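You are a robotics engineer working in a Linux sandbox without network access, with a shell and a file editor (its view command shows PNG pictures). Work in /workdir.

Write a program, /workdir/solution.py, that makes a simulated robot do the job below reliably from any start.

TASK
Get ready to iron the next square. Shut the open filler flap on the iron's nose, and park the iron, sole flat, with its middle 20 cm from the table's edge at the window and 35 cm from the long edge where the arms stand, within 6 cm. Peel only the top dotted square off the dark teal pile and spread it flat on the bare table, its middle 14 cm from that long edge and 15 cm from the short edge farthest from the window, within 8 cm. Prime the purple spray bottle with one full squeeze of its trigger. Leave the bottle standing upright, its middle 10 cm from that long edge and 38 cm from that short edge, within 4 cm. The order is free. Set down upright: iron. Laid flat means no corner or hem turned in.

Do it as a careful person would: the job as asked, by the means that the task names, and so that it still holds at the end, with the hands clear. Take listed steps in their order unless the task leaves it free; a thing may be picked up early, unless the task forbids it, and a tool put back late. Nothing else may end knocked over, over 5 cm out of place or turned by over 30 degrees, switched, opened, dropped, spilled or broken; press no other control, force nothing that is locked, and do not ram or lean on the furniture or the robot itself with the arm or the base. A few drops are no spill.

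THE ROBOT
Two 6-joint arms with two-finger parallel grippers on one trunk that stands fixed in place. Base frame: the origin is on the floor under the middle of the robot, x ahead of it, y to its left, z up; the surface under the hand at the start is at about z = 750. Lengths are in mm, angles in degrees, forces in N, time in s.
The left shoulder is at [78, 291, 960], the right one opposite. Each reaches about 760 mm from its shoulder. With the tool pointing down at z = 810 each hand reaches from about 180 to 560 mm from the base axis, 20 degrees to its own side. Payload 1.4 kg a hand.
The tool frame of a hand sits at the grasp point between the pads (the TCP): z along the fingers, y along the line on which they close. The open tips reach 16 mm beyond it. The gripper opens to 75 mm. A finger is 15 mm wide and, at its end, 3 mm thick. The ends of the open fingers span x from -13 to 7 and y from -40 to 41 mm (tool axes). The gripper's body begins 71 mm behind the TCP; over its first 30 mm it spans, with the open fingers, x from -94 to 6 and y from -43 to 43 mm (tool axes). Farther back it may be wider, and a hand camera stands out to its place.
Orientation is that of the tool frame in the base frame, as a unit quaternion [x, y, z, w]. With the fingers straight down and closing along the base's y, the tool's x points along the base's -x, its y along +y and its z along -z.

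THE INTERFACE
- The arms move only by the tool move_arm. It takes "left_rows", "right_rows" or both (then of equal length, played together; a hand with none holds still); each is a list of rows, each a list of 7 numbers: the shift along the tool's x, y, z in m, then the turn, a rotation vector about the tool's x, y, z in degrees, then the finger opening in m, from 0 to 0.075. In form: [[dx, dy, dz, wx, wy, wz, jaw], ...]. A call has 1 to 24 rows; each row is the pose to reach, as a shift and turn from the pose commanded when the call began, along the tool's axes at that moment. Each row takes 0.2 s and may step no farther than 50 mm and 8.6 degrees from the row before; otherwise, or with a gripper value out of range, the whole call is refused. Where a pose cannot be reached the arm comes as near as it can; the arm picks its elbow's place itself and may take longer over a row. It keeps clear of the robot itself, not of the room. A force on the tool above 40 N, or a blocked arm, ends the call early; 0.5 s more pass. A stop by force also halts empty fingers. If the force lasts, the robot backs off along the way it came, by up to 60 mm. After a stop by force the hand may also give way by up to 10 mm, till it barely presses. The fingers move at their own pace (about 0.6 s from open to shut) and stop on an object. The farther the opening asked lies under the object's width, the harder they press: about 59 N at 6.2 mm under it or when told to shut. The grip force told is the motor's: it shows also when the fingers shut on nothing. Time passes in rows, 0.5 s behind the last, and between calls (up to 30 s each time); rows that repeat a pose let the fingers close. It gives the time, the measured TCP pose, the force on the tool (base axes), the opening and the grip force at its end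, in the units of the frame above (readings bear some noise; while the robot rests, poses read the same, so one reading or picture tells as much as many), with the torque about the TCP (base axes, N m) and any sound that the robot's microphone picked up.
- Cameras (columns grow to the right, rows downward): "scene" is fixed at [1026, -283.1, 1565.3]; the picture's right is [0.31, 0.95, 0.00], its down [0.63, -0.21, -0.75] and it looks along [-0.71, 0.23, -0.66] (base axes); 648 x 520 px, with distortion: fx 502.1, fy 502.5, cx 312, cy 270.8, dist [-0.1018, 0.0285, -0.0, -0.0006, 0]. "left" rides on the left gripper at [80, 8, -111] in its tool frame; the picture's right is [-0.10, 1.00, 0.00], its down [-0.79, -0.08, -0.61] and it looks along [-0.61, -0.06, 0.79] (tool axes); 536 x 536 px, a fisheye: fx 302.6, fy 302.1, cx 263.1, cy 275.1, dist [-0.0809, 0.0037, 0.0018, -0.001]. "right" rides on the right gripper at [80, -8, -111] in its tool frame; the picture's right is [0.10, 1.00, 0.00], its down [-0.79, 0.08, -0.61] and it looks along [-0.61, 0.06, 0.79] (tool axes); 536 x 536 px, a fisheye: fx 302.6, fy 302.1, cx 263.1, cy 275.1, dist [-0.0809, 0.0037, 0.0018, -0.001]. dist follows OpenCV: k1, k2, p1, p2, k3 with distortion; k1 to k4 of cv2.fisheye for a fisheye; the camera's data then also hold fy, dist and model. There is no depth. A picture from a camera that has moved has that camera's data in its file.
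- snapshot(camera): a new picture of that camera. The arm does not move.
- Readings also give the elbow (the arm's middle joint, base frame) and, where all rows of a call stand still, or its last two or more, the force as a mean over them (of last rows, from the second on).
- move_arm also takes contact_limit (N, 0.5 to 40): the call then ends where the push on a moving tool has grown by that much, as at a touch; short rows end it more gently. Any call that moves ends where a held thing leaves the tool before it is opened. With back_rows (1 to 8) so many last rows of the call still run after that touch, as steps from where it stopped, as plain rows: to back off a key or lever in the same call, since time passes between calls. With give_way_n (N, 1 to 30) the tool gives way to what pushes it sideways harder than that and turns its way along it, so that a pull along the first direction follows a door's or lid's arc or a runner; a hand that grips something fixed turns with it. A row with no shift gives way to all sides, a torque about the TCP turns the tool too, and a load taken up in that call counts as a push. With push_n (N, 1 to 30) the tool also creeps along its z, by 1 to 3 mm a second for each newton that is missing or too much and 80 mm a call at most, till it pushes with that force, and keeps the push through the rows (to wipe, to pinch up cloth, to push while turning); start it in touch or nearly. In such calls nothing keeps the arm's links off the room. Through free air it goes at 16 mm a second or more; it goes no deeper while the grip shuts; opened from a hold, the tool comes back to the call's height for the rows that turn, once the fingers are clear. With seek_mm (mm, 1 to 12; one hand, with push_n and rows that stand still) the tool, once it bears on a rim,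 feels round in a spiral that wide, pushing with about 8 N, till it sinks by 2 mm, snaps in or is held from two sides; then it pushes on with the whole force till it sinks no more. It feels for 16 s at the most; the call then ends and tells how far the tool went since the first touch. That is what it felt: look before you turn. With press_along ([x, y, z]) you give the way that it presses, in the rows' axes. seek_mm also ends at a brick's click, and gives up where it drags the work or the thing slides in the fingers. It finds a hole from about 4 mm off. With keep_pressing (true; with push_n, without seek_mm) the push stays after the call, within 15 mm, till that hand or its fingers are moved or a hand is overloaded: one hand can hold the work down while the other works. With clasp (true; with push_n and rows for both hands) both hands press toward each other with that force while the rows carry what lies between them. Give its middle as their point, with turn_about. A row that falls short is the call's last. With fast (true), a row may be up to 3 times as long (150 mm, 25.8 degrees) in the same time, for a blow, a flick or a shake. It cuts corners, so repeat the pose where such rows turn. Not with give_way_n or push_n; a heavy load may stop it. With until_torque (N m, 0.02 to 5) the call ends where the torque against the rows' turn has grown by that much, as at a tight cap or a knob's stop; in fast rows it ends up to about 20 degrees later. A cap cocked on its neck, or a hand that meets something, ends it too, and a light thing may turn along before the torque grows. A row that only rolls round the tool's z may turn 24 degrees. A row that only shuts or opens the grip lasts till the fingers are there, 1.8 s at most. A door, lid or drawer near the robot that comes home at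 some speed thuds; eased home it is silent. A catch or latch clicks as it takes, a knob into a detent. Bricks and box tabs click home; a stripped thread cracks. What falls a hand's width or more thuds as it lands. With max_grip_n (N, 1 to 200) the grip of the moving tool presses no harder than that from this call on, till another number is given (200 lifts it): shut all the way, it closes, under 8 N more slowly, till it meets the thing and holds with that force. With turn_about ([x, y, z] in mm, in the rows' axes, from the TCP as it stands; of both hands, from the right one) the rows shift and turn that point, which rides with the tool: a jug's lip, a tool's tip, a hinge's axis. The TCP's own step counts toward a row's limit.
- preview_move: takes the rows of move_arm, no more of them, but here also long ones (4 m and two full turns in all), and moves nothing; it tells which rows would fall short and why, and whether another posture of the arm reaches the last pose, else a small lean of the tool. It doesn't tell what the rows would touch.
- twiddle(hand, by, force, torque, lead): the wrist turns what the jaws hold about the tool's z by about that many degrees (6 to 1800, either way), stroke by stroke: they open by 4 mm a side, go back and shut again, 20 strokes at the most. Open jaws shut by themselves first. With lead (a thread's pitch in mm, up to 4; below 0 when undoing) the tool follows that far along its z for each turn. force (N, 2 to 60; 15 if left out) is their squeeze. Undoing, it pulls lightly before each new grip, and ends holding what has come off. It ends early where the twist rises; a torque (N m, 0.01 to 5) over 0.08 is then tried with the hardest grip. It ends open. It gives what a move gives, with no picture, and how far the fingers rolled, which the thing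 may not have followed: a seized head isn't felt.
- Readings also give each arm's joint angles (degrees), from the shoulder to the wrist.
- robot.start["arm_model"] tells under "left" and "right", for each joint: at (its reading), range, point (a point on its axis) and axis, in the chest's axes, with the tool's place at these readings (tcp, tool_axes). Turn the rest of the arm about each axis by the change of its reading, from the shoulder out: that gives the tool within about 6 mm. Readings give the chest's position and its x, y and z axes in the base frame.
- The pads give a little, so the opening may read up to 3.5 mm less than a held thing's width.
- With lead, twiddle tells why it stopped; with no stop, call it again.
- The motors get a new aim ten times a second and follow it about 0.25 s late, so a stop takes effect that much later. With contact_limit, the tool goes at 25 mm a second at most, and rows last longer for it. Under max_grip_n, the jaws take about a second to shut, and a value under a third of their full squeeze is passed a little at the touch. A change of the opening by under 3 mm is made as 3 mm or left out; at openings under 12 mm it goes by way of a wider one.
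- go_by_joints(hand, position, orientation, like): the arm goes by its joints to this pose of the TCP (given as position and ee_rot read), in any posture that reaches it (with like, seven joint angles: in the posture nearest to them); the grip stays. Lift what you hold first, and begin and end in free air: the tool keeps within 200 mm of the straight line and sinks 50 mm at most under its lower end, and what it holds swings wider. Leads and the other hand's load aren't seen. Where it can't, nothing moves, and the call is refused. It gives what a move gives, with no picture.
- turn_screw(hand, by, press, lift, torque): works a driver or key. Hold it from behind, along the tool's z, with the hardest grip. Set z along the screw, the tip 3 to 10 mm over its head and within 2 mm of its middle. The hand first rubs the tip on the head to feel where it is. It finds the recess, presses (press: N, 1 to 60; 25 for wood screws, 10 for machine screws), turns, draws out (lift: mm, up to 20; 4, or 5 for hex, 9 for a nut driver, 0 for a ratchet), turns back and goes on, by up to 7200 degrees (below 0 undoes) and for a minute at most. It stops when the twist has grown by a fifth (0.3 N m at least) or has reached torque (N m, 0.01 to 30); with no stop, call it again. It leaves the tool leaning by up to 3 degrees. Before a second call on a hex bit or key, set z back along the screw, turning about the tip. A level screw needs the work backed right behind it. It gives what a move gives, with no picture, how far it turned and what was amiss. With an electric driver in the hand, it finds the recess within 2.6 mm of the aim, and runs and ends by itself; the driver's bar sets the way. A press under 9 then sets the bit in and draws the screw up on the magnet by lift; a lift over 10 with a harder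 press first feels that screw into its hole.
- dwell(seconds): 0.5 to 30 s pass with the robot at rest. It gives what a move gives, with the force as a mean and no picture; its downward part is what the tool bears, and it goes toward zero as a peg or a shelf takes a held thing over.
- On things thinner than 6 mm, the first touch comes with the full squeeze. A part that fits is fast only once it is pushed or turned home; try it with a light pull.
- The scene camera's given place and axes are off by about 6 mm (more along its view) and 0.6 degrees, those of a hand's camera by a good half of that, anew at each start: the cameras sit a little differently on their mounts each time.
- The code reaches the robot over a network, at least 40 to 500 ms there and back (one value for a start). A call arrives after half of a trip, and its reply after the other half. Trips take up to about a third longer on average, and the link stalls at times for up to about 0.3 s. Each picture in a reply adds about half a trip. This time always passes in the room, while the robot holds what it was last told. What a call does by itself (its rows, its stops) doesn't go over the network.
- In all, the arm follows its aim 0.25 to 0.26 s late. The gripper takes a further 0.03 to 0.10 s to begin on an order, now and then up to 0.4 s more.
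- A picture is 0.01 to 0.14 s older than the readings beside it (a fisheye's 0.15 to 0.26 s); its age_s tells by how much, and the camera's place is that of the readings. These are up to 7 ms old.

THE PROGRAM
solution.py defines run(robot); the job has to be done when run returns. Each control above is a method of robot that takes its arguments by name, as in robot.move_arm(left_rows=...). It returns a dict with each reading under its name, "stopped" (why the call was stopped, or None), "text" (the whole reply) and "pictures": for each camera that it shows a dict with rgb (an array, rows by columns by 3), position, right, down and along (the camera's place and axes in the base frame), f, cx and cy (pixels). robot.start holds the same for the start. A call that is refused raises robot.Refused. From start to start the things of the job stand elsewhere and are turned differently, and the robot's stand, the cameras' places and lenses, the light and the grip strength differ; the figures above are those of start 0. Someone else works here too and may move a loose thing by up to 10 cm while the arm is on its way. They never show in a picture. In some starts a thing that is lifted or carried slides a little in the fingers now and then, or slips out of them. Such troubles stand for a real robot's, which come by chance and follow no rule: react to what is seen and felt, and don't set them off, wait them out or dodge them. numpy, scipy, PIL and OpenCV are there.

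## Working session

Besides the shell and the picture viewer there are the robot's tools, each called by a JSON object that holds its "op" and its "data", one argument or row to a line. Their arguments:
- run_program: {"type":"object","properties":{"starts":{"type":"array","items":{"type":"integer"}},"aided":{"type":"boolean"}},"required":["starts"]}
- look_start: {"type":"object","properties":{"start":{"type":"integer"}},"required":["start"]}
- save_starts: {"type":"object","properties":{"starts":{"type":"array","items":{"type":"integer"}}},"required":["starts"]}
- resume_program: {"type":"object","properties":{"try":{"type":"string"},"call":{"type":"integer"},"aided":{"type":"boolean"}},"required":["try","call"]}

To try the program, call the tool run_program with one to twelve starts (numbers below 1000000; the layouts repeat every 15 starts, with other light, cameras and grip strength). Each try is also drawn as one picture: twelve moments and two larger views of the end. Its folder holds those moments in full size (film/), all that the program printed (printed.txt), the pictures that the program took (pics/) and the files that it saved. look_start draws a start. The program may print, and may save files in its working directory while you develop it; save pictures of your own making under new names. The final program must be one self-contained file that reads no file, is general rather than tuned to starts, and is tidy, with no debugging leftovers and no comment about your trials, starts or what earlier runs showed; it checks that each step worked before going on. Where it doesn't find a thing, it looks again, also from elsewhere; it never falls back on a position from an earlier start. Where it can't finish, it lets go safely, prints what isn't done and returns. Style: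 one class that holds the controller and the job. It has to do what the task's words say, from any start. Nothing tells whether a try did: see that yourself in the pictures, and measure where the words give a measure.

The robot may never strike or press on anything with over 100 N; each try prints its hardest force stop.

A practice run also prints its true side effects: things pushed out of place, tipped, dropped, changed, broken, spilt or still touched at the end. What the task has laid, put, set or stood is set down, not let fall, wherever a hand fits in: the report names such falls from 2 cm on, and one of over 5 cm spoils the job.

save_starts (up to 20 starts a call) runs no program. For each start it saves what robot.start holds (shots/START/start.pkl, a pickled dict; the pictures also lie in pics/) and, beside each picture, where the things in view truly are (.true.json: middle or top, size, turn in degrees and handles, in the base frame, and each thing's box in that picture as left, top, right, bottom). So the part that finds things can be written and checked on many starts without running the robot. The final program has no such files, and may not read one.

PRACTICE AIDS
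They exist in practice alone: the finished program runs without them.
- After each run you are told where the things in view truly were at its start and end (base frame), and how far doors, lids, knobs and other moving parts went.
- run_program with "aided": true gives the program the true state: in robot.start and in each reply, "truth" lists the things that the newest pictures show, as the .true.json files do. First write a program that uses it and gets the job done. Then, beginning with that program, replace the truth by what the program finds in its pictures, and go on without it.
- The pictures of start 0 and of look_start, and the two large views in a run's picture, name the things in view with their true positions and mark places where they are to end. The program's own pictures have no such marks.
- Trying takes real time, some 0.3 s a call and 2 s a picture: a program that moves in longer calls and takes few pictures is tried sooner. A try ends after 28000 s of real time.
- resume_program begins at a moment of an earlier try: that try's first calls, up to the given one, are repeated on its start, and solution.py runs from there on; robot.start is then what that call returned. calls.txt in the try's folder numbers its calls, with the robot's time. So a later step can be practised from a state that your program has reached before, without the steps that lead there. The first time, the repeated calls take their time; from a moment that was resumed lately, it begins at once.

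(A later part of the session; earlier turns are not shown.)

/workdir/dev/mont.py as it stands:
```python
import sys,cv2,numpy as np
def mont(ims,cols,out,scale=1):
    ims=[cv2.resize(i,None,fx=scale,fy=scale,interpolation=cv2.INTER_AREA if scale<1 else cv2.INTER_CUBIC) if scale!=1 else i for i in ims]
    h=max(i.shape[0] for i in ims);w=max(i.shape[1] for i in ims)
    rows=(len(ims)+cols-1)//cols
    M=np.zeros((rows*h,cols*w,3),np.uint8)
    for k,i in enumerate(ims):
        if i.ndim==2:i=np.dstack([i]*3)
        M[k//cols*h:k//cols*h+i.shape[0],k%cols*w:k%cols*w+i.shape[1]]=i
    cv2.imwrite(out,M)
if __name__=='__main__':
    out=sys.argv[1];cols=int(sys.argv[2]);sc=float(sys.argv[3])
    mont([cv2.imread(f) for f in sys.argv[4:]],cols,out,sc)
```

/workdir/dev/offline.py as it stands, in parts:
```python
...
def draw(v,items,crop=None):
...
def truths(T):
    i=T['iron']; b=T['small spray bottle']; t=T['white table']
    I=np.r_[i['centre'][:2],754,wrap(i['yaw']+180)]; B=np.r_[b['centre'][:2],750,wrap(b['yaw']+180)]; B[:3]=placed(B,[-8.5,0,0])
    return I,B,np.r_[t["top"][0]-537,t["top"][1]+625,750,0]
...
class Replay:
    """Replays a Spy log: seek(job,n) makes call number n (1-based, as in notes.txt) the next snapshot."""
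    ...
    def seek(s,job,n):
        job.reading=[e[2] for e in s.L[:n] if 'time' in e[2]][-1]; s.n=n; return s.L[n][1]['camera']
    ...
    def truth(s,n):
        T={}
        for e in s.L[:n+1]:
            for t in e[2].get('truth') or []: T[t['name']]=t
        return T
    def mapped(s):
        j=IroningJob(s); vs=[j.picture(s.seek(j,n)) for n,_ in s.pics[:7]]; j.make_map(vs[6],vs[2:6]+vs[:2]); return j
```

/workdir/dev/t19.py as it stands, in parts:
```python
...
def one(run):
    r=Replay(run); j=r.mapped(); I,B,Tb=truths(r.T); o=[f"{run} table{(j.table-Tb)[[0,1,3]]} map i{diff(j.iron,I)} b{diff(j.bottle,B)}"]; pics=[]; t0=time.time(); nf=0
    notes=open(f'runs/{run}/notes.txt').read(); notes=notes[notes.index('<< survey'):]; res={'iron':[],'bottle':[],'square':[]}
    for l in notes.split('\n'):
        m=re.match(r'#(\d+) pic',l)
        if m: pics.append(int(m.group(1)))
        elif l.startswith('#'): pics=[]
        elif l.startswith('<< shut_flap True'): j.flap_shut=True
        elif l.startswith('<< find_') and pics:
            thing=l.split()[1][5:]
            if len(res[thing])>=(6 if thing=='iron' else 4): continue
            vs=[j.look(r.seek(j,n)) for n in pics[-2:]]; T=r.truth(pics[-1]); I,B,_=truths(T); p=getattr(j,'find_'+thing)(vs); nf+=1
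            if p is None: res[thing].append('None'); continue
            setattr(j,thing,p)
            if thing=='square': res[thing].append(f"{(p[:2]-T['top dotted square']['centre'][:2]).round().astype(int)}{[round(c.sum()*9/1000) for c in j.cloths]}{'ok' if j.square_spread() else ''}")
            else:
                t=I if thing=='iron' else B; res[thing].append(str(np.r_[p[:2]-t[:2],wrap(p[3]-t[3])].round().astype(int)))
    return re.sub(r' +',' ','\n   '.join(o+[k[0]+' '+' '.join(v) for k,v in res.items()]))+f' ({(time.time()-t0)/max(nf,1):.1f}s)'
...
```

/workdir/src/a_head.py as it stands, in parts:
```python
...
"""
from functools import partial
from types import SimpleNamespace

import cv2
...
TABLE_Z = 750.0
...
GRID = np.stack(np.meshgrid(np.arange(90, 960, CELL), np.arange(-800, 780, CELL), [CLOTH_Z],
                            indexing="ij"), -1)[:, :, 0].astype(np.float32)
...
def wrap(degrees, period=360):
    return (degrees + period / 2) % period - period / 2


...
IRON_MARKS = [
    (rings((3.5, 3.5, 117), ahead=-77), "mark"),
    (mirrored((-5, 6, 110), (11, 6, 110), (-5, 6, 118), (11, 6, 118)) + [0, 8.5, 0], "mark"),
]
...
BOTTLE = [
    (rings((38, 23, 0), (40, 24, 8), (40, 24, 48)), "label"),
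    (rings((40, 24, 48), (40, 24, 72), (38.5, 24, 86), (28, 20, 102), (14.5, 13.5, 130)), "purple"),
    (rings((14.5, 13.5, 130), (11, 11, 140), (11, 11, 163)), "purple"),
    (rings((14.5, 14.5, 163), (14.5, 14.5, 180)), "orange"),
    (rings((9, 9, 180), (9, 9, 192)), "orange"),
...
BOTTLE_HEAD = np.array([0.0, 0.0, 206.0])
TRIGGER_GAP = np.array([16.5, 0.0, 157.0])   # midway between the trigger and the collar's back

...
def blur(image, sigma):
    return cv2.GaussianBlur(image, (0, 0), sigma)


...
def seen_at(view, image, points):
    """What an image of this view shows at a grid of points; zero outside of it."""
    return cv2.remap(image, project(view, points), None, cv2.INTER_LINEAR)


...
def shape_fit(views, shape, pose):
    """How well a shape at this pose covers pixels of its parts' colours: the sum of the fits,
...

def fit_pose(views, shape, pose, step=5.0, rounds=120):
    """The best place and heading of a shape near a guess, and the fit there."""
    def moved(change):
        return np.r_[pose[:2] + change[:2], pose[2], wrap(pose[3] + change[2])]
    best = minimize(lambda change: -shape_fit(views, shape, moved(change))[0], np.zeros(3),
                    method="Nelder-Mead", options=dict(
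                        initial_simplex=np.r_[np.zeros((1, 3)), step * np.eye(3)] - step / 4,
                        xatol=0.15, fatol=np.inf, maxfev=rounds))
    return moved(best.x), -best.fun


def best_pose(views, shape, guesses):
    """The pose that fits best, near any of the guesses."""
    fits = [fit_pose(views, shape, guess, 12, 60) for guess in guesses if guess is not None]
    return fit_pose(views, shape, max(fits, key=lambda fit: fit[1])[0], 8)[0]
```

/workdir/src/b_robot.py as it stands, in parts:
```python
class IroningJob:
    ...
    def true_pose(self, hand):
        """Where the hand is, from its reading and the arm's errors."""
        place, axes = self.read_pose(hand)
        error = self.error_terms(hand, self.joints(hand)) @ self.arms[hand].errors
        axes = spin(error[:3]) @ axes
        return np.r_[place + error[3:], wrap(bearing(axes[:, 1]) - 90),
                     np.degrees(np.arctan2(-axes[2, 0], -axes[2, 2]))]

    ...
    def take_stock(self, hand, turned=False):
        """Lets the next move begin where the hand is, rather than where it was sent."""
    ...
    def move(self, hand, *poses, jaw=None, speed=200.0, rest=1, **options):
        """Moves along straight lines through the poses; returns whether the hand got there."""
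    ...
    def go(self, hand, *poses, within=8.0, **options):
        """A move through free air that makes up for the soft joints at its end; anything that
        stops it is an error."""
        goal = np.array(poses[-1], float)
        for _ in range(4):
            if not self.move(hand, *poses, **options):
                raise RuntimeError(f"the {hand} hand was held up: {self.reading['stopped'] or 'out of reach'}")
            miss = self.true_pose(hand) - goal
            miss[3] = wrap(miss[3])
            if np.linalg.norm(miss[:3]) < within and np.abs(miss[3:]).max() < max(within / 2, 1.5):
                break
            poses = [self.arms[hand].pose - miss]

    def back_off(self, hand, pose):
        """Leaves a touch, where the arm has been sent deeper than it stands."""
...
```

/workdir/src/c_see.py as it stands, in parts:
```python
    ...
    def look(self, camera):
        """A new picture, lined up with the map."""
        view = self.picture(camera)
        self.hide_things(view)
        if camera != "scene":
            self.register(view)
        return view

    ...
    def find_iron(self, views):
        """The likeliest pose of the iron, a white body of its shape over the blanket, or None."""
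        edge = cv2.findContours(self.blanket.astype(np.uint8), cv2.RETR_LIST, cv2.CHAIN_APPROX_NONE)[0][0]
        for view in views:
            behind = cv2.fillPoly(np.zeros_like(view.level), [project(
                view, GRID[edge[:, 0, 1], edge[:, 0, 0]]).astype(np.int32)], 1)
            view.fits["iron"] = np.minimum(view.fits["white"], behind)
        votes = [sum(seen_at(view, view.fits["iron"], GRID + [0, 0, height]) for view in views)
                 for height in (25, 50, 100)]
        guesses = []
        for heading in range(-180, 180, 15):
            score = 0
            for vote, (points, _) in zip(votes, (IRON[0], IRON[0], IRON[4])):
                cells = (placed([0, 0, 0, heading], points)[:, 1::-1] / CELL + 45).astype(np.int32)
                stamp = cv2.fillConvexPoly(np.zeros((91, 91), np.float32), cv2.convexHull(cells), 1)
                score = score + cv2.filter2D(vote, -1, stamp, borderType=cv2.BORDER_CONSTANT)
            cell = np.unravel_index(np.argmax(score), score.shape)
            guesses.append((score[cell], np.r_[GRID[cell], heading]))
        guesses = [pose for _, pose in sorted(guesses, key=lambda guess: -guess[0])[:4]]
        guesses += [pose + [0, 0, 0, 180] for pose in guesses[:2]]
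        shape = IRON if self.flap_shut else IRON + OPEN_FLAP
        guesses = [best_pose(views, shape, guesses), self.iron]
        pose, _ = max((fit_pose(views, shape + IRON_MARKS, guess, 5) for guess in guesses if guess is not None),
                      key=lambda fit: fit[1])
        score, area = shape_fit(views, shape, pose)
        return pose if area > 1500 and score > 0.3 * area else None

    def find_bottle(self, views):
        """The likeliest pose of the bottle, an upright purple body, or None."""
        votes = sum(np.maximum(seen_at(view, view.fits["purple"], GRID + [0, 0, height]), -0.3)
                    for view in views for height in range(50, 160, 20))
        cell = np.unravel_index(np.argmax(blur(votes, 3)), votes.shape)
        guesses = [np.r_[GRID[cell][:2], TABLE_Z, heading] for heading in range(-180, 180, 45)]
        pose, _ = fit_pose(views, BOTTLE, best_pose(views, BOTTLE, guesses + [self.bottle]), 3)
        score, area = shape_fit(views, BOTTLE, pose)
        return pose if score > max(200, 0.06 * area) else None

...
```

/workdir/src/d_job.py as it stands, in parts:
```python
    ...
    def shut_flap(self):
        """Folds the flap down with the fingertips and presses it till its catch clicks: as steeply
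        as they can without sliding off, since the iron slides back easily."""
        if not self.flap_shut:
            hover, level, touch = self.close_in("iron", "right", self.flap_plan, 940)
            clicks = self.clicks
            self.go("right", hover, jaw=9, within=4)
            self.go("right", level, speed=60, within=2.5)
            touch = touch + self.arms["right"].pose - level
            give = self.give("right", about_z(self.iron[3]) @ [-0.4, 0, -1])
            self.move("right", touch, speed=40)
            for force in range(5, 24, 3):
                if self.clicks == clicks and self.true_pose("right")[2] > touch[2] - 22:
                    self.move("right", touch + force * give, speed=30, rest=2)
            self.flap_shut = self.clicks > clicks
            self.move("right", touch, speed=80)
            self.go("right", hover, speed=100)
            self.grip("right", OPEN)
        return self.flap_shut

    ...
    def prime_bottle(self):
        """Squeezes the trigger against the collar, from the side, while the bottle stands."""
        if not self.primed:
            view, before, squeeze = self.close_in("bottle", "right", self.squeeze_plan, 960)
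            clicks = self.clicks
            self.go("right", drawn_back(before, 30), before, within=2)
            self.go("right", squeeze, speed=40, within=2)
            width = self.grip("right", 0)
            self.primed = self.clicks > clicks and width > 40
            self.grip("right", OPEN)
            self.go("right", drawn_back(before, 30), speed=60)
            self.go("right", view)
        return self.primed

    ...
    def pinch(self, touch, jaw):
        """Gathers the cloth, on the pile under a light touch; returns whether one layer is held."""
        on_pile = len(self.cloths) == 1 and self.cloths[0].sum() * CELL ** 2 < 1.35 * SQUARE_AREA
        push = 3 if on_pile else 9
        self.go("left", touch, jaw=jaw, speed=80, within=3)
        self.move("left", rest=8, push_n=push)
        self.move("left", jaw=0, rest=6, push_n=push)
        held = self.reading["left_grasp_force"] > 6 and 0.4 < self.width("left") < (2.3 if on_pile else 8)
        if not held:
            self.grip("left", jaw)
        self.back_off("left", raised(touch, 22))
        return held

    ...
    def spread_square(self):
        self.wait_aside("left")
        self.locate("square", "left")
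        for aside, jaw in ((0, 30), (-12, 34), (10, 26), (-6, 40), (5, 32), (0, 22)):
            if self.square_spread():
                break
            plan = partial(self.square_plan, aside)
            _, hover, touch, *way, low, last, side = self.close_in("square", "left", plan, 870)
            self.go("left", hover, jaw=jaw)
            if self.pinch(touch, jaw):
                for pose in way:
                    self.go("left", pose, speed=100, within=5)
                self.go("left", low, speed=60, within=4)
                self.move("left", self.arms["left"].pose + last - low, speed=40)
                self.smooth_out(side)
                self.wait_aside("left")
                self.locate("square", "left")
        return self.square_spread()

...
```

View /workdir/out/a.png

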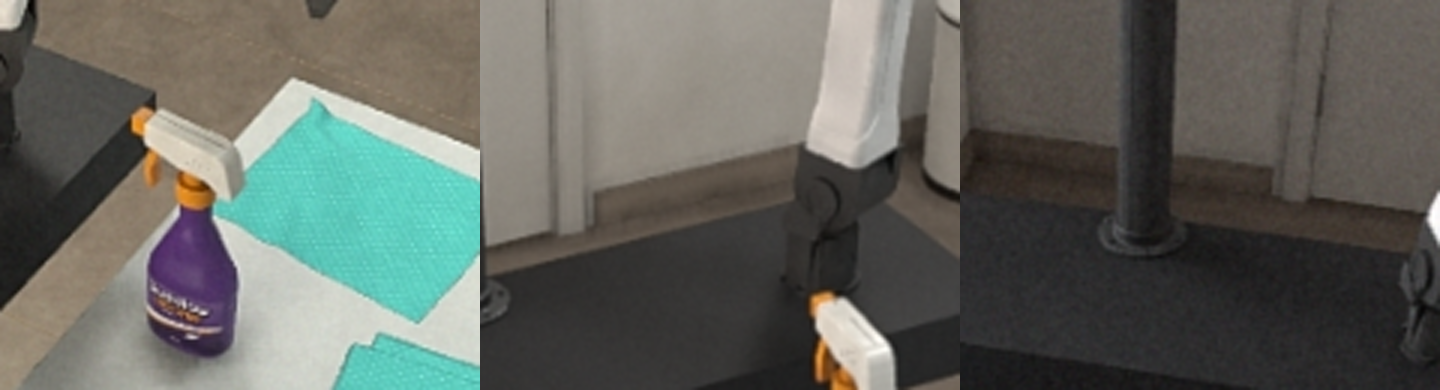

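```bash
cd /workdir && cp -r src dev/src_v2 && python3 - <<'E'
def sub(p,a,b):
    s=open(p).read(); assert s.count(a)==1,(p,a,s.count(a)); open(p,'w').write(s.replace(a,b))
A,B,C,D=['src/'+x for x in('a_head.py','b_robot.py','c_see.py','d_job.py')]
sub(A,'''def fit_pose(views, shape, pose, step=5.0, rounds=120):
    """The best place and heading of a shape near a guess, and the fit there."""
    def moved(change):
        return np.r_[pose[:2] + change[:2], pose[2], wrap(pose[3] + change[2])]
    best = minimize(lambda change: -shape_fit(views, shape, moved(change))[0], np.zeros(3),
                    method="Nelder-Mead", options=dict(
                        initial_simplex=np.r_[np.zeros((1, 3)), step * np.eye(3)] - step / 4,
                        xatol=0.15, fatol=np.inf, maxfev=rounds))
    return moved(best.x), -best.fun
''','''def fit_pose(views, shape, guesses, step, rounds=120, free=(0, 1, 3)):
    """The pose of a shape that fits best near any of the guesses, of which the free numbers
    may change."""
    ways = np.eye(4)[list(free)]
    simplex = step * (np.eye(len(ways) + 1, len(ways), -1) - 1 / (len(ways) + 1))

    def fit(guess):
        best = minimize(lambda change: -shape_fit(views, shape, guess + change @ ways)[0], simplex[0],
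                        method="Nelder-Mead",
                        options=dict(initial_simplex=simplex, xatol=0.15, fatol=np.inf, maxfev=rounds))
        return best.fun, guess + best.x @ ways

    _, pose = min((fit(guess) for guess in guesses if guess is not None), key=lambda found: found[0])
    return np.r_[pose[:3], wrap(pose[3])]
''')
sub(A,'''def best_pose(views, shape, guesses):
    """The pose that fits best, near any of the guesses."""
    fits = [fit_pose(views, shape, guess, 12, 60) for guess in guesses if guess is not None]
    return fit_pose(views, shape, max(fits, key=lambda fit: fit[1])[0], 8)[0]


''','')
sub(A,'[16.5, 0.0, 157.0]','[16.5, 0.0, 159.0]')
sub(C,'''        guesses = [best_pose(views, shape, guesses), self.iron]
        pose, _ = max((fit_pose(views, shape + IRON_MARKS, guess, 5) for guess in guesses if guess is not None),
                      key=lambda fit: fit[1])
''','''        pose = fit_pose(views, shape, [fit_pose(views, shape, guesses, 12, 60)], 8)
        pose = fit_pose(views, shape + IRON_MARKS, [pose, self.iron], 5)
''')
sub(C,'''        """The likeliest pose of the bottle, an upright purple body, or None."""''','''        """The likeliest pose of the bottle, an upright purple body, or None. Its height is fitted
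        too, which takes up what is left of the error of a camera close by."""''')
sub(C,'''        pose, _ = fit_pose(views, BOTTLE, best_pose(views, BOTTLE, guesses + [self.bottle]), 3)
''','''        pose = fit_pose(views, BOTTLE, guesses + [self.bottle], 12, 60)
        pose = fit_pose(views, BOTTLE, [pose, pose + [0, 0, 0, 180]], 8, 150, free=range(4))
        pose = fit_pose(views, BOTTLE, [pose], 3, free=range(4))
''')
sub(B,'''            poses = [self.arms[hand].pose - miss]
''','''            poses = [self.arms[hand].pose - miss]
        self.take_stock(hand)
''')
sub(B,'''        """A move through free air that makes up for the soft joints at its end; anything that
        stops it is an error."""''','''        """A move through free air that makes up for the soft joints at its end, and keeps that
        up for the next move; anything that stops it is an error."""''')
sub(D,'''            touch = touch + self.arms["right"].pose - level
''','')
sub(D,'''                if self.clicks == clicks and self.true_pose("right")[2] > touch[2] - 22:
                    self.move("right", touch + force * give, speed=30, rest=2)
''','''                pressed = self.move("right", touch + force * give, speed=30, rest=2)
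                if not pressed or self.clicks > clicks or self.true_pose("right")[2] < touch[2] - 22:
                    break
''')
sub(D,'self.clicks > clicks and width > 40','self.clicks > clicks and width > 20')
sub(D,'self.reading["left_grasp_force"] > 6','self.reading["left_grasp_force"] > 3.5')
sub(D,'''                self.move("left", self.arms["left"].pose + last - low, speed=40)''','''                self.move("left", last, speed=40)''')
sub('dev/t19.py',"np.r_[p[:2]-t[:2],wrap(p[3]-t[3])].round()","np.r_[p[:2]-t[:2],wrap(p[3]-t[3]),p[2]-750].round()")
sub('dev/t19.py',"(6 if thing=='iron' else 4)","(3 if thing!='bottle' else 9)")
E
time python3 dev/t19.py '010_*' '009_*' | grep -v "^ *s "
```

```text
010_start15 table[6.4 0.8 1. ] map i[ 2.6 -6.9 0.1] b[-1.5 1.6 1.2]
 i [13 1 1 3] [14 2 1 3] [18 3 0 3]
 b [9 2 0 0] [8 4 0 1] [ 7 4 -1 3] [7 3 2 3]
010_start16 table[-3. 4. 0.] map i[ 2.8 -4.6 1.5] b[-1.4 0.7 -1.2]
 i [ 3 -1 2 3] [3 0 0 3] [5 1 1 3]
 b [1 1 0 0] [1 1 0 1] [ 0 0 -1 3] [ 1 -1 1 0]
010_start17 table[-4.7 4.3 -0.5] map i[-12.3 -0. 0.9] b[-0.8 13.7 -0.8]
 i [-9 -2 0 3] [-10 -2 0 3] [-9 -2 0 3]
 b [-6 0 -1 0] [-82 26 29 -52] [-6 -3 0 1] [-8 -1 -2 2] [-6 -3 1 0]
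010_start18 table[-9.3 8.1 0.5] map i[-0.2 7.6 0.3] b[4.8 5.6 1.2]
 i [3 4 1 3] [3 5 1 3] [0 7 1 3]
 b [-3 3 -1 0] [-2 4 -1 -3] [-4 4 -1 3] [-4 3 -3 1]
010_start19 table[-8. 6. 0.] map i[ 3.2 -5. 0.5] b[-3.1 1.9 0.4]
 i [-3 2 1 3] [-3 3 1 3] [0 4 1 3]
 b [-5 3 1 0] [-72 42 38 -47] [-7 2 -1 2] [-7 3 0 2] [-6 3 -2 1]
010_start22 table[ 7.3 2.7 -0.5] map i[ -6.6 -20.7 0.5] b[-4. 9.3 -4.8]
 i [-1 -2 0 3] [ 0 -3 1 3] [ 2 -2 -1 3]
 b [ 0 -1 -4 2] None [ 0 -2 -1 1] [ 3 2 -1 13] [ 1 1 0 11] [ 0 0 -2 11] [ 0 0 -2 10] [-3 0 -1 10] [-1 -1 -2 8]
010_start24 table[ 2.8 10.2 -0.5] map i[ -0.4 -17. -0.1] b[-5. 6.3 -0.5]
 i [5 0 1 3] [5 0 0 3] [5 0 1 3]
 b [ 4 3 -1 3] None [4 1 1 0] [4 3 0 5] [4 0 2 0]
010_start29 table[ 5.2 0.2 -0.5] map i[-6.6 -1.3 0.6] b[5.4 4.9 1. ]
 i [-1 -2 0 3] [-1 -2 0 3] [-1 -2 0 3]
 b [ 1 -1 -2 1] [ 3 -1 -1 -1] [0 0 1 1] [ 3 -4 2 -2]
009_start10 table[-2.7 6.3 -0.5] map i[ 2.8 2.4 -0.4] b[ 4.7 0.4 -1. ]
 i [-9 -1 0 3] [-7 0 0 3] [-9 -3 -1 3]
 b [-6 5 -1 0] [-4 3 -1 -1] [-6 3 1 3] [-6 3 0 3]
009_start11 table[-4.8 0.3 -0.5] map i[-10.6 -4.8 -0.1] b[-0.3 -5.4 -0.2]
 i [-12 -5 0 3] [-12 -4 -1 3] [-12 -7 0 3]
 b [-6 -2 -1 -1] [-7 -2 -1 -1] [-10 -2 1 2] [-8 -3 -1 2]
009_start12 table[-6.7 7.7 0.5] map i[ 1.9 -2.4 0.8] b[-0.7 -1.5 -0.7]
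 i [7 2 1 3] [8 4 1 3] [10 5 1 3]
 b [ 1 6 0 -1] None [ 0 1 2 -3] [-1 5 1 3] [ 0 2 3 -3]
009_start14 table[ 5.3 2.2 -0.5] map i[ 6.1 -2.3 0. ] b[-0.7 -1.6 2.9]
 i [ 0 -1 0 3] [-2 -2 -1 3] [-1 -2 -2 3]
 b [ 1 -3 -6 1] [ 2 1 -1 2] [ 0 0 -4 2] [ 3 -4 0 -2]
009_start2 table[-2.4 4.6 -1. ] map i[10.4 2.1 0.7] b[-2.9 -5. 0.1]
 i [-10 -2 0 3] [-10 -2 0 3] [-10 -2 0 3]
 b [-5 -1 -1 -2] [-4 -1 -1 -3] [-4 -7 -1 -3] [-7 0 -2 3] [-6 -3 0 0] [-7 -4 0 0]
009_start5 table[-26.6 7.1 1. ] map i[ 0.2 -6.7 -0.9] b[-6.4 1.1 0.8]
 i [-6 6 1 3] [-6 6 1 3] [-7 6 2 3]
 b [-15 5 1 2] [-16 6 1 1] [-18 6 1 1] [-17 6 -2 2] [-18 3 4 -2]
009_start7 table[8. 4. 0.] map i[ -3.9 -14.6 1.8] b[ 1.4 10.6 -7.5]
 i [-1 1 1 3] [-1 1 1 3] [1 2 0 3]
 b [-1 2 -1 0] [ 0 3 0 -2] [-2 2 -2 2] [-3 -1 1 0] [-4 -1 2 0] [-3 -2 0 0]
009_start8 table[-6. 2. 0.] map i[ 6.5 3. -1.1] b[-2.1 -8.6 -0.2]
 i [-6 -4 0 3] [-5 -4 0 3] [-4 -4 0 3]
 b [-4 -2 0 1] [-4 -1 0 2] [-6 -2 -2 2] [-5 -5 2 0]
real	2m14.520s
user	4m20.733s
sys	0m3.975s
```

```bash
cd /workdir && cat > dev/t21.py <<'E'
from offline import *
out=[]
for run in ('010_start17','010_start24'):
    r=Replay(run); j=r.mapped(); k=[n for n,c in r.pics]; 
    vs=[j.look(r.seek(j,n)) for n in k[7:9]]; j.bottle=j.find_bottle(vs)
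    vs=[j.look(r.seek(j,n)) for n in k[9:11]]; I,B,_=truths(r.truth(k[10])); p=j.find_bottle(vs)
    q=fit_pose(vs,BOTTLE,[B],3,free=range(4))
    votes=sum(np.maximum(seen_at(view,view.fits["purple"],GRID+[0,0,h]),-0.3) for view in vs for h in range(50,160,20)); cell=np.unravel_index(np.argmax(blur(votes,3)),votes.shape)
    print(B,'vote',GRID[cell],p,p is not None and [shape_fit([v],BOTTLE,p) for v in vs],q,[shape_fit([v],BOTTLE,q) for v in vs])
    out+=[draw(vs[0],[(BOTTLE,q)])[::2,::2]]
cv2.imwrite('out/a.png',np.hstack(out))
E
python3 dev/t21.py
```

```text
[300.4 223.8 750.  172. ] vote [267. 238. 753.] [ 218.8  250.2  698.2 -158.7] [(-255.70326232910156, np.float64(3078.0)), (563.251953125, np.float64(1463.0))] [296.  223.7 749.7 171.1] [(1690.96826171875, np.float64(7294.0)), (779.5313110351562, np.float64(1495.0))]
[302.4 275.8 750.  172. ] vote [288. 295. 753.] None False [306.6 279.4 751.3 171.5] [(1886.9599609375, np.float64(7696.0)), (606.0717163085938, np.float64(1808.0))]
```

View /workdir/out/a.png

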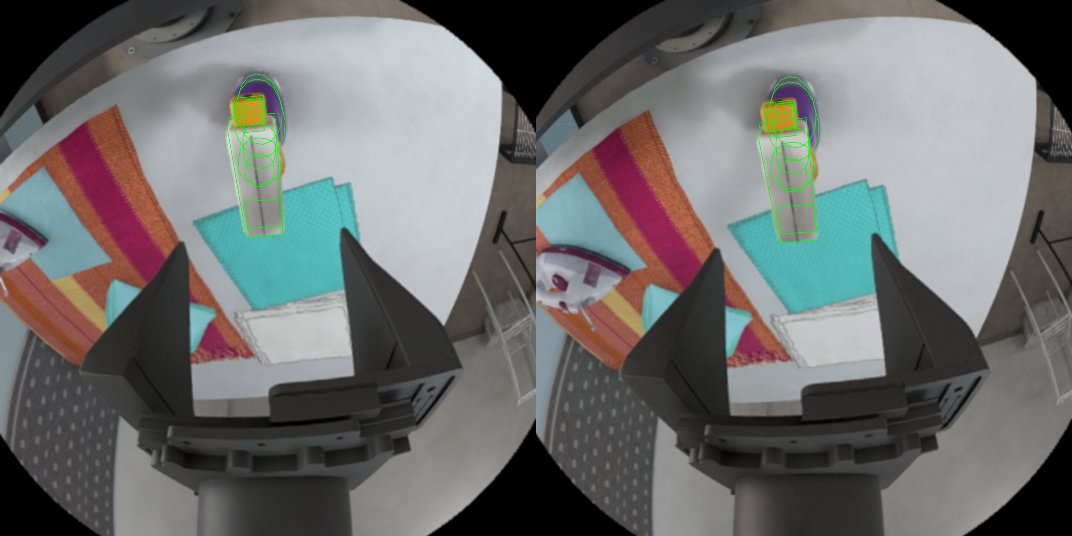

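```bash
cd /workdir && python3 - <<'E'
def sub(p,a,b):
    s=open(p).read(); assert s.count(a)==1,(p,a,s.count(a)); open(p,'w').write(s.replace(a,b))
A,B,C,D=['src/'+x for x in('a_head.py','b_robot.py','c_see.py','d_job.py')]
sub(C,'''        guesses = [np.r_[GRID[cell][:2], TABLE_Z, heading] for heading in range(-180, 180, 45)]
        pose = fit_pose(views, BOTTLE, guesses + [self.bottle], 12, 60)
''','''        guesses = [np.r_[GRID[cell][:2] + shift, TABLE_Z, heading]
                   for shift in product(range(-36, 37, 12), repeat=2) for heading in range(-180, 180, 30)]
        guesses.sort(key=lambda guess: -shape_fit(views, BOTTLE, guess)[0])
        pose = fit_pose(views, BOTTLE, guesses[:5] + [self.bottle], 10, 60)
''')
sub(C,'''        return pose if score > max(200, 0.06 * area) else None''','''        return pose if score > max(200, 0.12 * area) and abs(pose[2] - TABLE_Z) < 25 else None''')
sub(A,'from functools import partial\n','from functools import partial\nfrom itertools import product\n')
s=open('dev/t19.py').read()
s=s.replace("p=getattr(j,'find_'+thing)(vs)","keep=j.bottle; j.bottle=None if 'noprior' in os.environ and thing=='bottle' else keep; p=getattr(j,'find_'+thing)(vs); j.bottle=keep")
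s=s.replace("p[2]-750].round().astype(int)))","p[2]-750].round().astype(int))+(f'{np.divide(*shape_fit(vs,BOTTLE,p)):.2f}' if thing=='bottle' else ''))")
open('dev/t19.py','w').write(s)
E
time noprior=1 python3 dev/t19.py '010_*' '009_*' | grep -E "^ *b |table" | sed 's/table.*map i\[[^]]*\]//' | paste - - | cut -c1-230
```

```text
010_start15  b[-1.6 1.4 1.4]	 b [9 2 1 0]0.29 [8 4 0 1]0.32 [ 7 4 -1 2]0.51 [7 3 3 3]0.59
010_start16  b[-1.4 0.8 -1.2]	 b [1 1 0 0]0.32 [1 1 0 1]0.33 [0 0 0 3]0.48 [ 2 -2 1 -1]0.52
010_start17  b[-0.7 13.7 -0.8]	 b [-6 0 -1 1]0.29 None [-6 -4 0 2]0.50 [-8 -1 -1 3]0.53 [-7 -2 1 1]0.51
010_start18  b[5.2 5. 1.7]	 b [-3 3 -1 0]0.29 [-3 5 0 -3]0.31 [-4 4 -2 3]0.55 [-4 3 -3 0]0.54
010_start19  b[-3.2 1.8 -0.1]	 b [-6 3 1 0]0.25 [-6 2 0 -1]0.28 [-7 2 -1 1]0.57 [-7 2 -1 2]0.53 [-6 2 -3 1]0.58
010_start22  b[-4.2 10. -5.2]	 b [ 0 -1 -4 2]0.36 [ 1 0 -2 1]0.38 [ 0 -1 0 1]0.52 [ 3 2 -1 13]0.57 [ 1 0 -1 11]0.54 [ 0 0 -2 11]0.56 [ 0 0 -3 11]0.56 [-3 -3 -6 11]0.54 [-1 -1 -3 9]0.57
010_start24  b[-4.9 6.1 -0.2]	 b [4 4 0 3]0.30 [ 5 3 -1 0]0.27 [3 0 1 0]0.46 [ 3 2 -1 5]0.48 [4 1 2 0]0.43
010_start29  b[5.4 5. 1.2]	 b [ 0 -1 -2 2]0.30 [ 3 -1 -1 -1]0.24 [ 0 -1 -1 1]0.51 [ 4 -5 1 -3]0.49
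009_start10  b[ 4.5 0.4 -1.5]	 b [-6 5 -1 0]0.22 [-3 3 -1 -1]0.25 [-6 3 0 3]0.58 [-5 2 0 2]0.47
009_start11  b[-0.3 -5.3 -0.1]	 b [ -56 5 -120 -6]0.15 [-6 -2 -1 -2]0.24 [-10 -2 -1 2]0.48 [-9 -3 -1 2]0.46
009_start12  b[-0.1 -1.5 -0.6]	 b [0 6 0 0]0.31 [ 1 4 1 -2]0.32 [ 1 1 2 -4]0.51 [-2 5 0 3]0.48 [ 0 2 3 -3]0.50
009_start14  b[-0.8 -1.5 3.2]	 b [ 1 -3 -5 1]0.33 [ 2 1 -1 2]0.28 [ 1 0 -2 2]0.56 [ 3 -3 0 -1]0.51
009_start2  b[-3.1 -5. -0.1]	 b [-5 -1 -1 -2]0.26 [-4 -1 -1 -2]0.20 [-5 -6 0 -2]0.43 [-7 1 -3 3]0.51 [-6 -5 1 -1]0.44 [-7 -4 0 0]0.44
009_start5  b[-6.3 1.1 0.7]	 b [-15 5 1 2]0.19 [-16 6 1 2]0.28 [-18 6 1 1]0.30 [-17 6 -1 2]0.54 [-18 2 3 -3]0.50
009_start7  b[ 1.3 10.8 -7.6]	 b [-1 3 0 -1]0.26 [ 0 3 0 -2]0.26 [-2 2 -1 2]0.57 [-3 -1 2 0]0.47 [-3 -1 2 0]0.47 [-3 -2 0 0]0.49
009_start8  b[-2.2 -8.6 -0.1]	 b [-4 -2 0 0]0.33 [-4 -1 0 1]0.30 [-6 -2 0 2]0.56 [-5 -4 2 1]0.49
real	2m32.521s
user	4m57.112s
sys	0m3.757s
```

```bash
cd /workdir && python3 - <<'E'
def sub(p,a,b):
    s=open(p).read(); assert s.count(a)==1,(p,a,s.count(a)); open(p,'w').write(s.replace(a,b))
A,B,C,D=['src/'+x for x in('a_head.py','b_robot.py','c_see.py','d_job.py')]
sub(C,'''        guesses = [np.r_[GRID[cell][:2] + shift, TABLE_Z, heading]
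                   for shift in product(range(-36, 37, 12), repeat=2) for heading in range(-180, 180, 30)]
        guesses.sort(key=lambda guess: -shape_fit(views, BOTTLE, guess)[0])
        pose = fit_pose(views, BOTTLE, guesses[:5] + [self.bottle], 10, 60)
''','''        around = [np.r_[GRID[cell][:2] + shift, TABLE_Z, heading]
                  for shift in product(range(-36, 37, 18), repeat=2) for heading in range(-180, 180, 45)]
        guesses = [self.bottle]
        for some in (views, [view for view in views if view.camera == "scene"]):
            around.sort(key=lambda guess: -shape_fit(some, BOTTLE, guess)[0])
            guesses.append(fit_pose(some, BOTTLE, around[:5], 10, 60))
        pose = fit_pose(views, BOTTLE, guesses, 8, 80)
''')
sub(C,'0.12 * area','0.14 * area')
E
time noprior=1 python3 dev/t19.py '010_*' '009_*' '007_*' | grep -E "^ *b |table" | sed 's/table.*map i\[[^]]*\]//' | paste - - | cut -c1-170
```

```text
010_start15  b[-1.5 1.6 0.7]	 b [ 9 2 1 -1]0.30 [8 4 0 1]0.32 [ 7 3 -1 2]0.51 [8 3 2 3]0.59
010_start16  b[-1.2 0.7 -1.2]	 b [1 1 0 0]0.32 [1 1 0 1]0.33 [0 1 0 3]0.49 [ 1 -1 2 -1]0.52
010_start17  b[-0.8 13.7 -0.8]	 b [-6 0 -1 0]0.29 [-4 0 -1 -2]0.29 [-6 -4 1 1]0.50 [-8 0 -3 3]0.53 [-6 -2 1 1]0.51
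010_start18  b[5. 5.1 1.5]	 b [-3 4 0 1]0.29 [-3 5 0 -3]0.31 [-4 4 -1 3]0.56 [-5 3 -4 1]0.54
010_start19  b[-3.2 1.7 0.3]	 b [-6 3 1 0]0.25 [-5 2 0 -1]0.28 [-7 2 -1 2]0.58 [-7 3 0 2]0.53 [-6 2 -3 1]0.58
010_start22  b[-4.1 9.3 -4.7]	 b [ 0 -2 -4 2]0.35 [ 1 1 -2 1]0.38 [ 0 -2 0 1]0.52 [ 3 2 -1 13]0.57 [ 1 0 -1 11]0.54 [ 0 0 -3 11]0.56 [ 0 0 -4 10]0.55 [-3 0 -4 10]0.55 [-1
010_start24  b[-4.7 6.5 -0.5]	 b [4 4 0 3]0.30 [4 3 0 1]0.26 [3 1 1 1]0.46 [ 3 2 -2 5]0.47 [4 0 2 0]0.43
010_start29  b[5.4 5.2 0.8]	 b [ 0 0 -2 2]0.30 [ 3 -1 -2 -1]0.23 [ 0 -1 -1 1]0.52 [ 4 -6 1 -4]0.50
009_start10  b[ 4.7 0.5 -0.9]	 b [-6 5 -1 0]0.22 [-3 3 -1 -1]0.25 [-7 2 1 3]0.58 [-5 2 0 2]0.47
009_start11  b[-0.6 -5.3 -0.2]	 b [-6 -2 -1 -1]0.21 [-7 -2 -1 -1]0.24 [-10 -2 1 2]0.48 [-8 -4 0 1]0.47
009_start12  b[-0.1 -1.4 -0.6]	 b [ 1 6 0 -1]0.31 [ 1 4 1 -2]0.32 [ 0 1 1 -2]0.51 [-2 5 0 3]0.48 [ 0 1 2 -3]0.50
009_start14  b[-0.8 -1.6 3.1]	 b [ 1 -3 -5 1]0.32 [ 2 1 -1 2]0.28 [ 1 0 -2 2]0.56 [ 3 -4 0 -1]0.51
009_start2  b[-2.9 -4.9 -0.3]	 b [-5 -1 -1 -1]0.25 [-4 -1 -1 -3]0.20 [-5 -5 -1 0]0.42 [-7 1 -3 3]0.51 [-6 -4 1 0]0.43 [-7 -4 0 0]0.44
009_start5  b[-6.4 1. 0.9]	 b [-15 5 1 2]0.19 [-16 6 1 1]0.28 [-18 6 1 0]0.30 [-17 6 1 1]0.55 [-18 3 3 -3]0.50
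009_start7  b[ 1. 9.2 -3.1]	 b [-1 3 -1 0]0.26 [ 0 3 0 -2]0.26 [-3 2 -1 2]0.57 [-3 -2 1 -1]0.47 [-4 -1 1 0]0.47 [-3 -2 0 0]0.49
009_start8  b[-2.2 -8.6 -0.2]	 b [-4 -2 0 0]0.33 [-4 -1 0 1]0.30 [-6 -2 -1 2]0.55 [-5 -5 2 0]0.50
007_start0  b[12.6 8.5 -0.8]	 b [ 8 -2 1 -4]0.20 None [5 2 1 1]0.51 [6 2 5 0]0.55
007_start1  b[ 0.4 -2.8 -1.1]	 b [ 1 0 0 -4]0.33 None [0 0 0 1]0.45 [-1 -2 -2 1]0.43 [-1 -1 -8 1]0.42
007_start13  b[7.5 9.9 0.2]	 b [-2 0 0 -5]0.28 [-1 2 0 -5]0.27 [-2 2 0 -3]0.23 [-4 2 -1 2]0.54 [-4 1 -1 2]0.49
007_start3  b[-3.9 3.7 -0.9]	 b None None [-3 6 0 -1]0.40 [-4 5 -2 3]0.55 [-4 5 -4 2]0.55
007_start4  b[ 4.4 -3.9 0.6]	 b None None [-6 1 1 -3]0.20 [-7 3 0 1]0.53 [-7 2 -2 1]0.56
007_start9  b[-6.8 12. 0.2]	 b None None [ 4 4 -1 -4]0.30 [ 2 3 -1 4]0.58 [ 2 2 -7 2]0.55
real	3m20.424s
user	6m28.249s
sys	0m5.965s
```

```bash
cd /workdir && python3 dev/t19.py '007_start[349]' | grep -E "^ *b |table" | sed 's/table.*map i\[[^]]*\]//' | paste - - | cut -c1-170; awk '/<< survey/{f=1} f' runs/007_start3/notes.txt | head -12 | cut -c1-150
```

```text
007_start3  b[-3.9 3.7 -0.9]	 b [-3 4 -1 -2]0.22 None [-3 6 0 -1]0.40 [-4 5 -2 3]0.55 [-4 5 -3 2]0.55
007_start4  b[ 4.4 -3.9 0.6]	 b [-4 3 1 -5]0.27 None [-6 1 1 -3]0.20 [-7 3 0 1]0.53 [-7 2 -2 0]0.56
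007_start9  b[-6.8 12. 0.2]	 b [ 3 2 -1 3]0.30 None [ 4 4 0 -4]0.30 [ 2 3 -2 4]0.58 [2 3 0 3]0.55
<< survey None
variant {'heading': 45}
>> place_bottle
#14 t30 l n10 [ 314.7  126.4 1015.4  -43.9   10.4] miss [ 1.  2. -1. -0.  0.] F [-3.  2. -2.] w 75.1 0  
#15 pic left er flap 78.3; iron [466, -286, 812] h52 tilt1; top [616, 207, 755] z759.0 open1.0; bottle [307, 136, 862] h137 tilt0
<< find_bottle [310.3 134.6 750.  136.4]
#16 t33 l n2 [ 312.1  133.6 1012.9  -43.4    9.6] miss [ 2. -1. -3.  0. -0.] F [ 3. -3.  2.] w 75.1 0  
#17 t34 l n2 [ 310.5  135.  1015.8  -43.8    9.9] miss [ 2. -1. -3.  0. -1.] F [ 1. -1.  0.] w 75.1 0  
#18 t36 l n7 [310.7 134.7 955.4 -43.9  10.2] miss [ 0.  0. -1. -0.  0.] F [ 2. -2.  1.] w 75.1 0  
#19 t38 l n2 [311.  135.  955.4 -43.9  10.2] miss [ 1.  0. -1. -0.  0.] F [ 1. -1.  2.] w 23.8 54  
#20 t39 l n2 [305.5 138.5 959.4 -43.8   8.5] miss [ -5.   4. -11.  -0.  -2.] F [-4.  2. -7.] w 23.8 54  
#21 t41 l n2 [312.5 133.1 970.6 -43.9   9.9] miss [ -3.   2. -10.  -0.  -2.] F [-3.  2. -6.] w 23.8 54  
```

```bash
cd /workdir && cat > dev/t25.py <<'E'
import re,glob,numpy as np,sys
for d in [x for a in sys.argv[2:] for x in sorted(glob.glob('runs/'+a))]:
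    o=[]
    for l in open(d+'/notes.txt'):
        m=re.match(r'#(\d+) t\d+ (\w) n(\d+) \[(.*?)\] miss \[(.*?)\] F \[(.*?)\] w ([\d.]+) (\d+)',l)
        if not m or m[2]!=sys.argv[1]: continue
        lo,hi=(18,30) if m[2]=='l' else (24,43)
        if lo<float(m[7])<hi and int(m[8])>30:
            z=float(m[4].split()[2]); z0=z if not o else z0
            o.append(f"{z-z0:.0f}/{float(m[5].split()[2]):.0f}/{float(m[6].split()[2]):.0f}")
        elif o: print(d[5:],' '.join(o)); o=[]
E
python3 dev/t25.py l '009*' '010*'; python3 dev/t25.py r '010*'
```

```text
009_start10 0/-1/1 2/-9/-4 11/-9/-5 13/-7/-3 11/-7/-4 11/-7/-3 -1/10/9
009_start11 0/0/1 6/-8/-6 11/-10/-7 16/-8/-7 14/-7/-6 -1/7/8
009_start12 0/-1/-0 5/-10/-8 14/-11/-7 17/-9/-4 16/-8/-4 -0/6/8
009_start14 0/-1/-1 5/-10/-8 16/-10/-6 15/-10/-4 15/-10/-4 15/-10/-5 -1/6/7
009_start2 0/4/1 9/-5/-8 12/-7/-6 15/-6/-6 15/-5/-7 13/-7/-8 -1/7/6
009_start5 0/-4/2 4/-12/-8 16/-13/-8 20/-10/-4 15/-11/-5 15/-13/-6 -1/5/5
009_start7 0/-1/0 5/-10/-7 14/-10/-5 15/-10/-4 17/-8/-3 17/-6/-5 -1/6/8
009_start8 0/-4/-0 3/-10/-7 9/-14/-7 18/-9/-4 13/-9/-3 14/-9/-4 -1/8/4
010_start15 0/0/0 5/-9/-7 14/-9/-9 14/-9/-4 16/-6/-5 16/-4/-5 -0/8/7
010_start16 0/-2/2 4/-11/-8 13/-12/-7 16/-10/-2 14/-10/-3 -1/7/6
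010_start17 0/-1/-1 2/-12/-7 13/-12/-7 17/-8/-5 16/-6/-6 12/-7/-5 -1/7/8
010_start18 0/-1/2 4/-12/-8 10/-17/-8 21/-10/-6 17/-8/-4 12/-11/-7 -0/6/4
010_start19 0/-1/-0 11/-4/-0 12/-8/-2 12/-11/-2 18/-8/-4 16/-7/-4 9/16/15
010_start22 0/3/1 6/-8/-7 14/-9/-5 16/-8/-4 16/-6/-4 15/-6/-4 -0/7/6
010_start22 0/5/2 9/-4/-9 12/-4/-6 18/1/1 18/7/4 17/26/22
010_start22 0/5/3 9/-4/-6 12/-6/-8 15/-4/-7 14/-3/-6 -0/9/5
010_start24 0/1/1 5/-10/-7 16/-9/-8 17/-8/-7 17/-7/-6 -0/6/6
010_start29 0/-2/0 13/-4/1 14/-7/-4
010_start29 0/-9/-4 1/-10/-6 -2/19/18
010_start15 0/2/2 6/-15/-11 19/-18/-13 26/-15/-11 24/-13/-11 20/-15/-10 20/-17/-11 19/-19/-10 15/-26/-11 20/-28/-8 14/-36/-9 2/8/4
010_start16 0/2/2 4/-18/-10 13/-27/-13 26/-23/-9 25/-20/-9 21/-21/-10 17/-26/-9 14/-34/-11 15/-41/-11 19/-44/-9 2/8/4
010_start17 0/-2/-1 4/-15/-11 18/-17/-13 24/-13/-10 17/-16/-10 15/-21/-9 15/-25/-11 15/-30/-10 15/-35/-9 -1/8/4
010_start18 0/5/1 5/-17/-8 16/-23/-10 16/-29/-10 16/-34/-12 22/-34/-10 15/-41/-12 8/-55/-11 2/8/4
010_start19 0/5/2 6/-15/-10 20/-17/-10 18/-20/-10 19/-21/-11 22/-20/-9 16/-24/-11 12/-33/-12 10/-45/-10 0/8/4
010_start22 0/-23/1 -0/-19/1 2/-35/-10 19/-34/-2 19/-34/-1 23/-29/5 22/-25/1 23/-20/-3 23/-16/3 20/30/16
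010_start22 0/7/0
010_start24 0/7/2 8/-13/-9 16/-19/-10 16/-25/-11 21/-25/-11 24/-22/-11 18/-25/-11 21/-26/-11 0/7/1
010_start29 0/2/0 5/-18/-10 21/-20/-11 18/-26/-11 22/-26/-11
010_start29 0/4/2 4/-17/-10 16/-22/-11 22/-21/-11 17/-25/-11 16/-30/-8 14/-37/-8 0/8/3
```

```bash
cd /workdir && sed -n '/^#2[0-8] /p;/^#5[3-9] /p' runs/010_start29/notes.txt | cut -c1-150; echo; sed -n '/^#2[0-9] t/p' runs/010_start19/notes.txt | cut -c1-120; grep -h -oE " w [0-9.]+ [0-9]+" runs/010_start{19,22,29}/notes.txt | awk '$2>20 && $2<36 && $3>3' | sort | uniq -c | tr '\n' ';'
```

```text
#20 t30 l n2 [266.1 116.4 952.8  -6.5   9.6] miss [ 1. -1. -2. -0. -0.] F [ 1. -0.  0.] w 23.9 54  
#21 t31 l n3 [265.9 118.3 966.2  -6.4   9.2] miss [-1.  2. -4. -0. -1.] F [0. 0. 1.] w 23.9 54  
#22 t32 l n2 [265.3 117.5 966.6  -6.5   9.2] miss [-2.  4. -7. -0. -2.] F [-1.  4. -4.] w 23.9 54  
#23 t34 l n5 [291.4 163.5 968.7  -7.1   9.9] miss [ 1. -0. -9.  0. -2.] F [ 2. -1. -3.] w 24.7 0  
#24 t35 l n6 [308.9 218.5 969.1  -8.8   9.6] miss [ 0.  0. -9. -0. -2.] F [ 3. -2. -4.] w 23.9 54  
#25 t36 l n2 [308.6 218.7 969.7  -8.6  10. ] miss [ -1.   1. -10.  -0.  -2.] F [ 1. -2. -6.] w 23.9 54  
#26 t38 l n5 [310.4 219.9 966.8  -8.5  11. ] miss [ 1.  2. 19. -0.  1.] F [ 3. -1. 18.] w 23.9 54  
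#27 t39 l n2 [311.3 218.8 947.2  -8.6   9.6] miss [ 1.  1. -1. -0. -0.] F [ 2. -1.  2.] w 74.9 0  
#28 t41 l n6 [ 311.2  218.9 1012.4   -8.6    9.8] miss [ 1.  1. -4. -0. -0.] F [-1.  0. -2.] w 74.9 0  
#53 t75 r n2 [ 423.  -255.4  848.2   74.5   10.1] miss [ 1. -1.  2. -0.  1.] F [-4. -0.  0.] w 34.6 54  
#54 t77 r n3 [ 414.9 -256.7  852.9   74.9    9.1] miss [ -9.  -2. -18.   0.  -1.] F [ -6.  -1. -10.] w 34.6 54  
#55 t78 r n3 [ 425.7 -254.   868.8   74.9    9.9] miss [ -7.  -1. -20.   1.  -1.] F [ -6.  -0. -11.] w 34.6 54  
#56 t80 r n7 [ 423.6 -317.8  865.7   50.7    9.9] miss [  1.   1. -26.   2.  -1.] F [  7.  -0. -11.] w 34.6 54  
#57 t82 r n7 [ 408.1 -385.8  870.2   24.9    9.5] miss [ -0.   2. -26.   2.  -2.] F [  5.  -0. -11.] w 34.6 53  
#58 t84 r n7 [ 404.1 -419.7  891.    10.6   10.8] miss [ 2. 35. -6. 13. -1.] F [-0.  0.  0.] w 0.0 42  stopped in row 4 (right hand): the held thing l
#59 t85 r n2 [ 404.1 -419.8  891.    10.6   10.7] miss [ 0. -0.  0.  0. -0.] F [-0.  1. -1.] w 74.9 0  

#20 t31 l n2 [337.4  76.1 955.   22.1   9.8] miss [-1.  0. -1. -0. -0.] F [ 2. -1. -0.] w 23.8 51  
#21 t32 l n2 [334.3  79.3 965.6  22.2   9.2] miss [-4.  3. -4. -0. -1.] F [-2.  1. -0.] w 24.1 51  
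#22 t33 l n2 [338.4  77.1 966.6  22.3   9.8] miss [-4.  4. -8. -0. -1.] F [ 2.  0. -2.] w 23.8 50  
#23 t34 l n5 [321.9 123.7 967.2   7.3   9.4] miss [ -2.   3. -11.  -0.  -2.] F [ 2. -1. -2.] w 23.8 51  
#24 t36 l n5 [301.3 174.2 972.7  -7.8   9.7] miss [-0.  2. -8.  0. -2.] F [ 2. -1. -4.] w 23.8 51  
#25 t37 l n2 [299.4 175.1 971.2  -8.1  10. ] miss [-1.  2. -7.  0. -2.] F [ 3. -2. -4.] w 23.8 51  
#26 t38 l n5 [298.1 177.7 964.4  -8.2  10.6] miss [-2.  3. 16. -0.  1.] F [ 2. -2. 15.] w 23.8 51  
#27 t40 l n2 [299.8 176.3 950.7  -8.3  10. ] miss [-0.  1.  3. -0.  0.] F [-1. -0.  2.] w 74.8 0  
#28 t42 l n6 [ 300.   175.8 1017.9   -8.3   10.3] miss [ 0.  1.  2. -0.  0.] F [-2.  1. -2.] w 74.8 0  
      1  w 23.8 50;      5  w 23.8 51;     16  w 23.8 58;      6  w 23.9 54;      3  w 23.9 58;      1  w 24.1 51;      1  w 33.6 56;      1  w 34.6 53;      4  w 34.6 54;      3  w 34.8 58;      9  w 35.0 51;      1  w 35.0 52;      8  w 35.0 54;      7  w 35.0 58;
```

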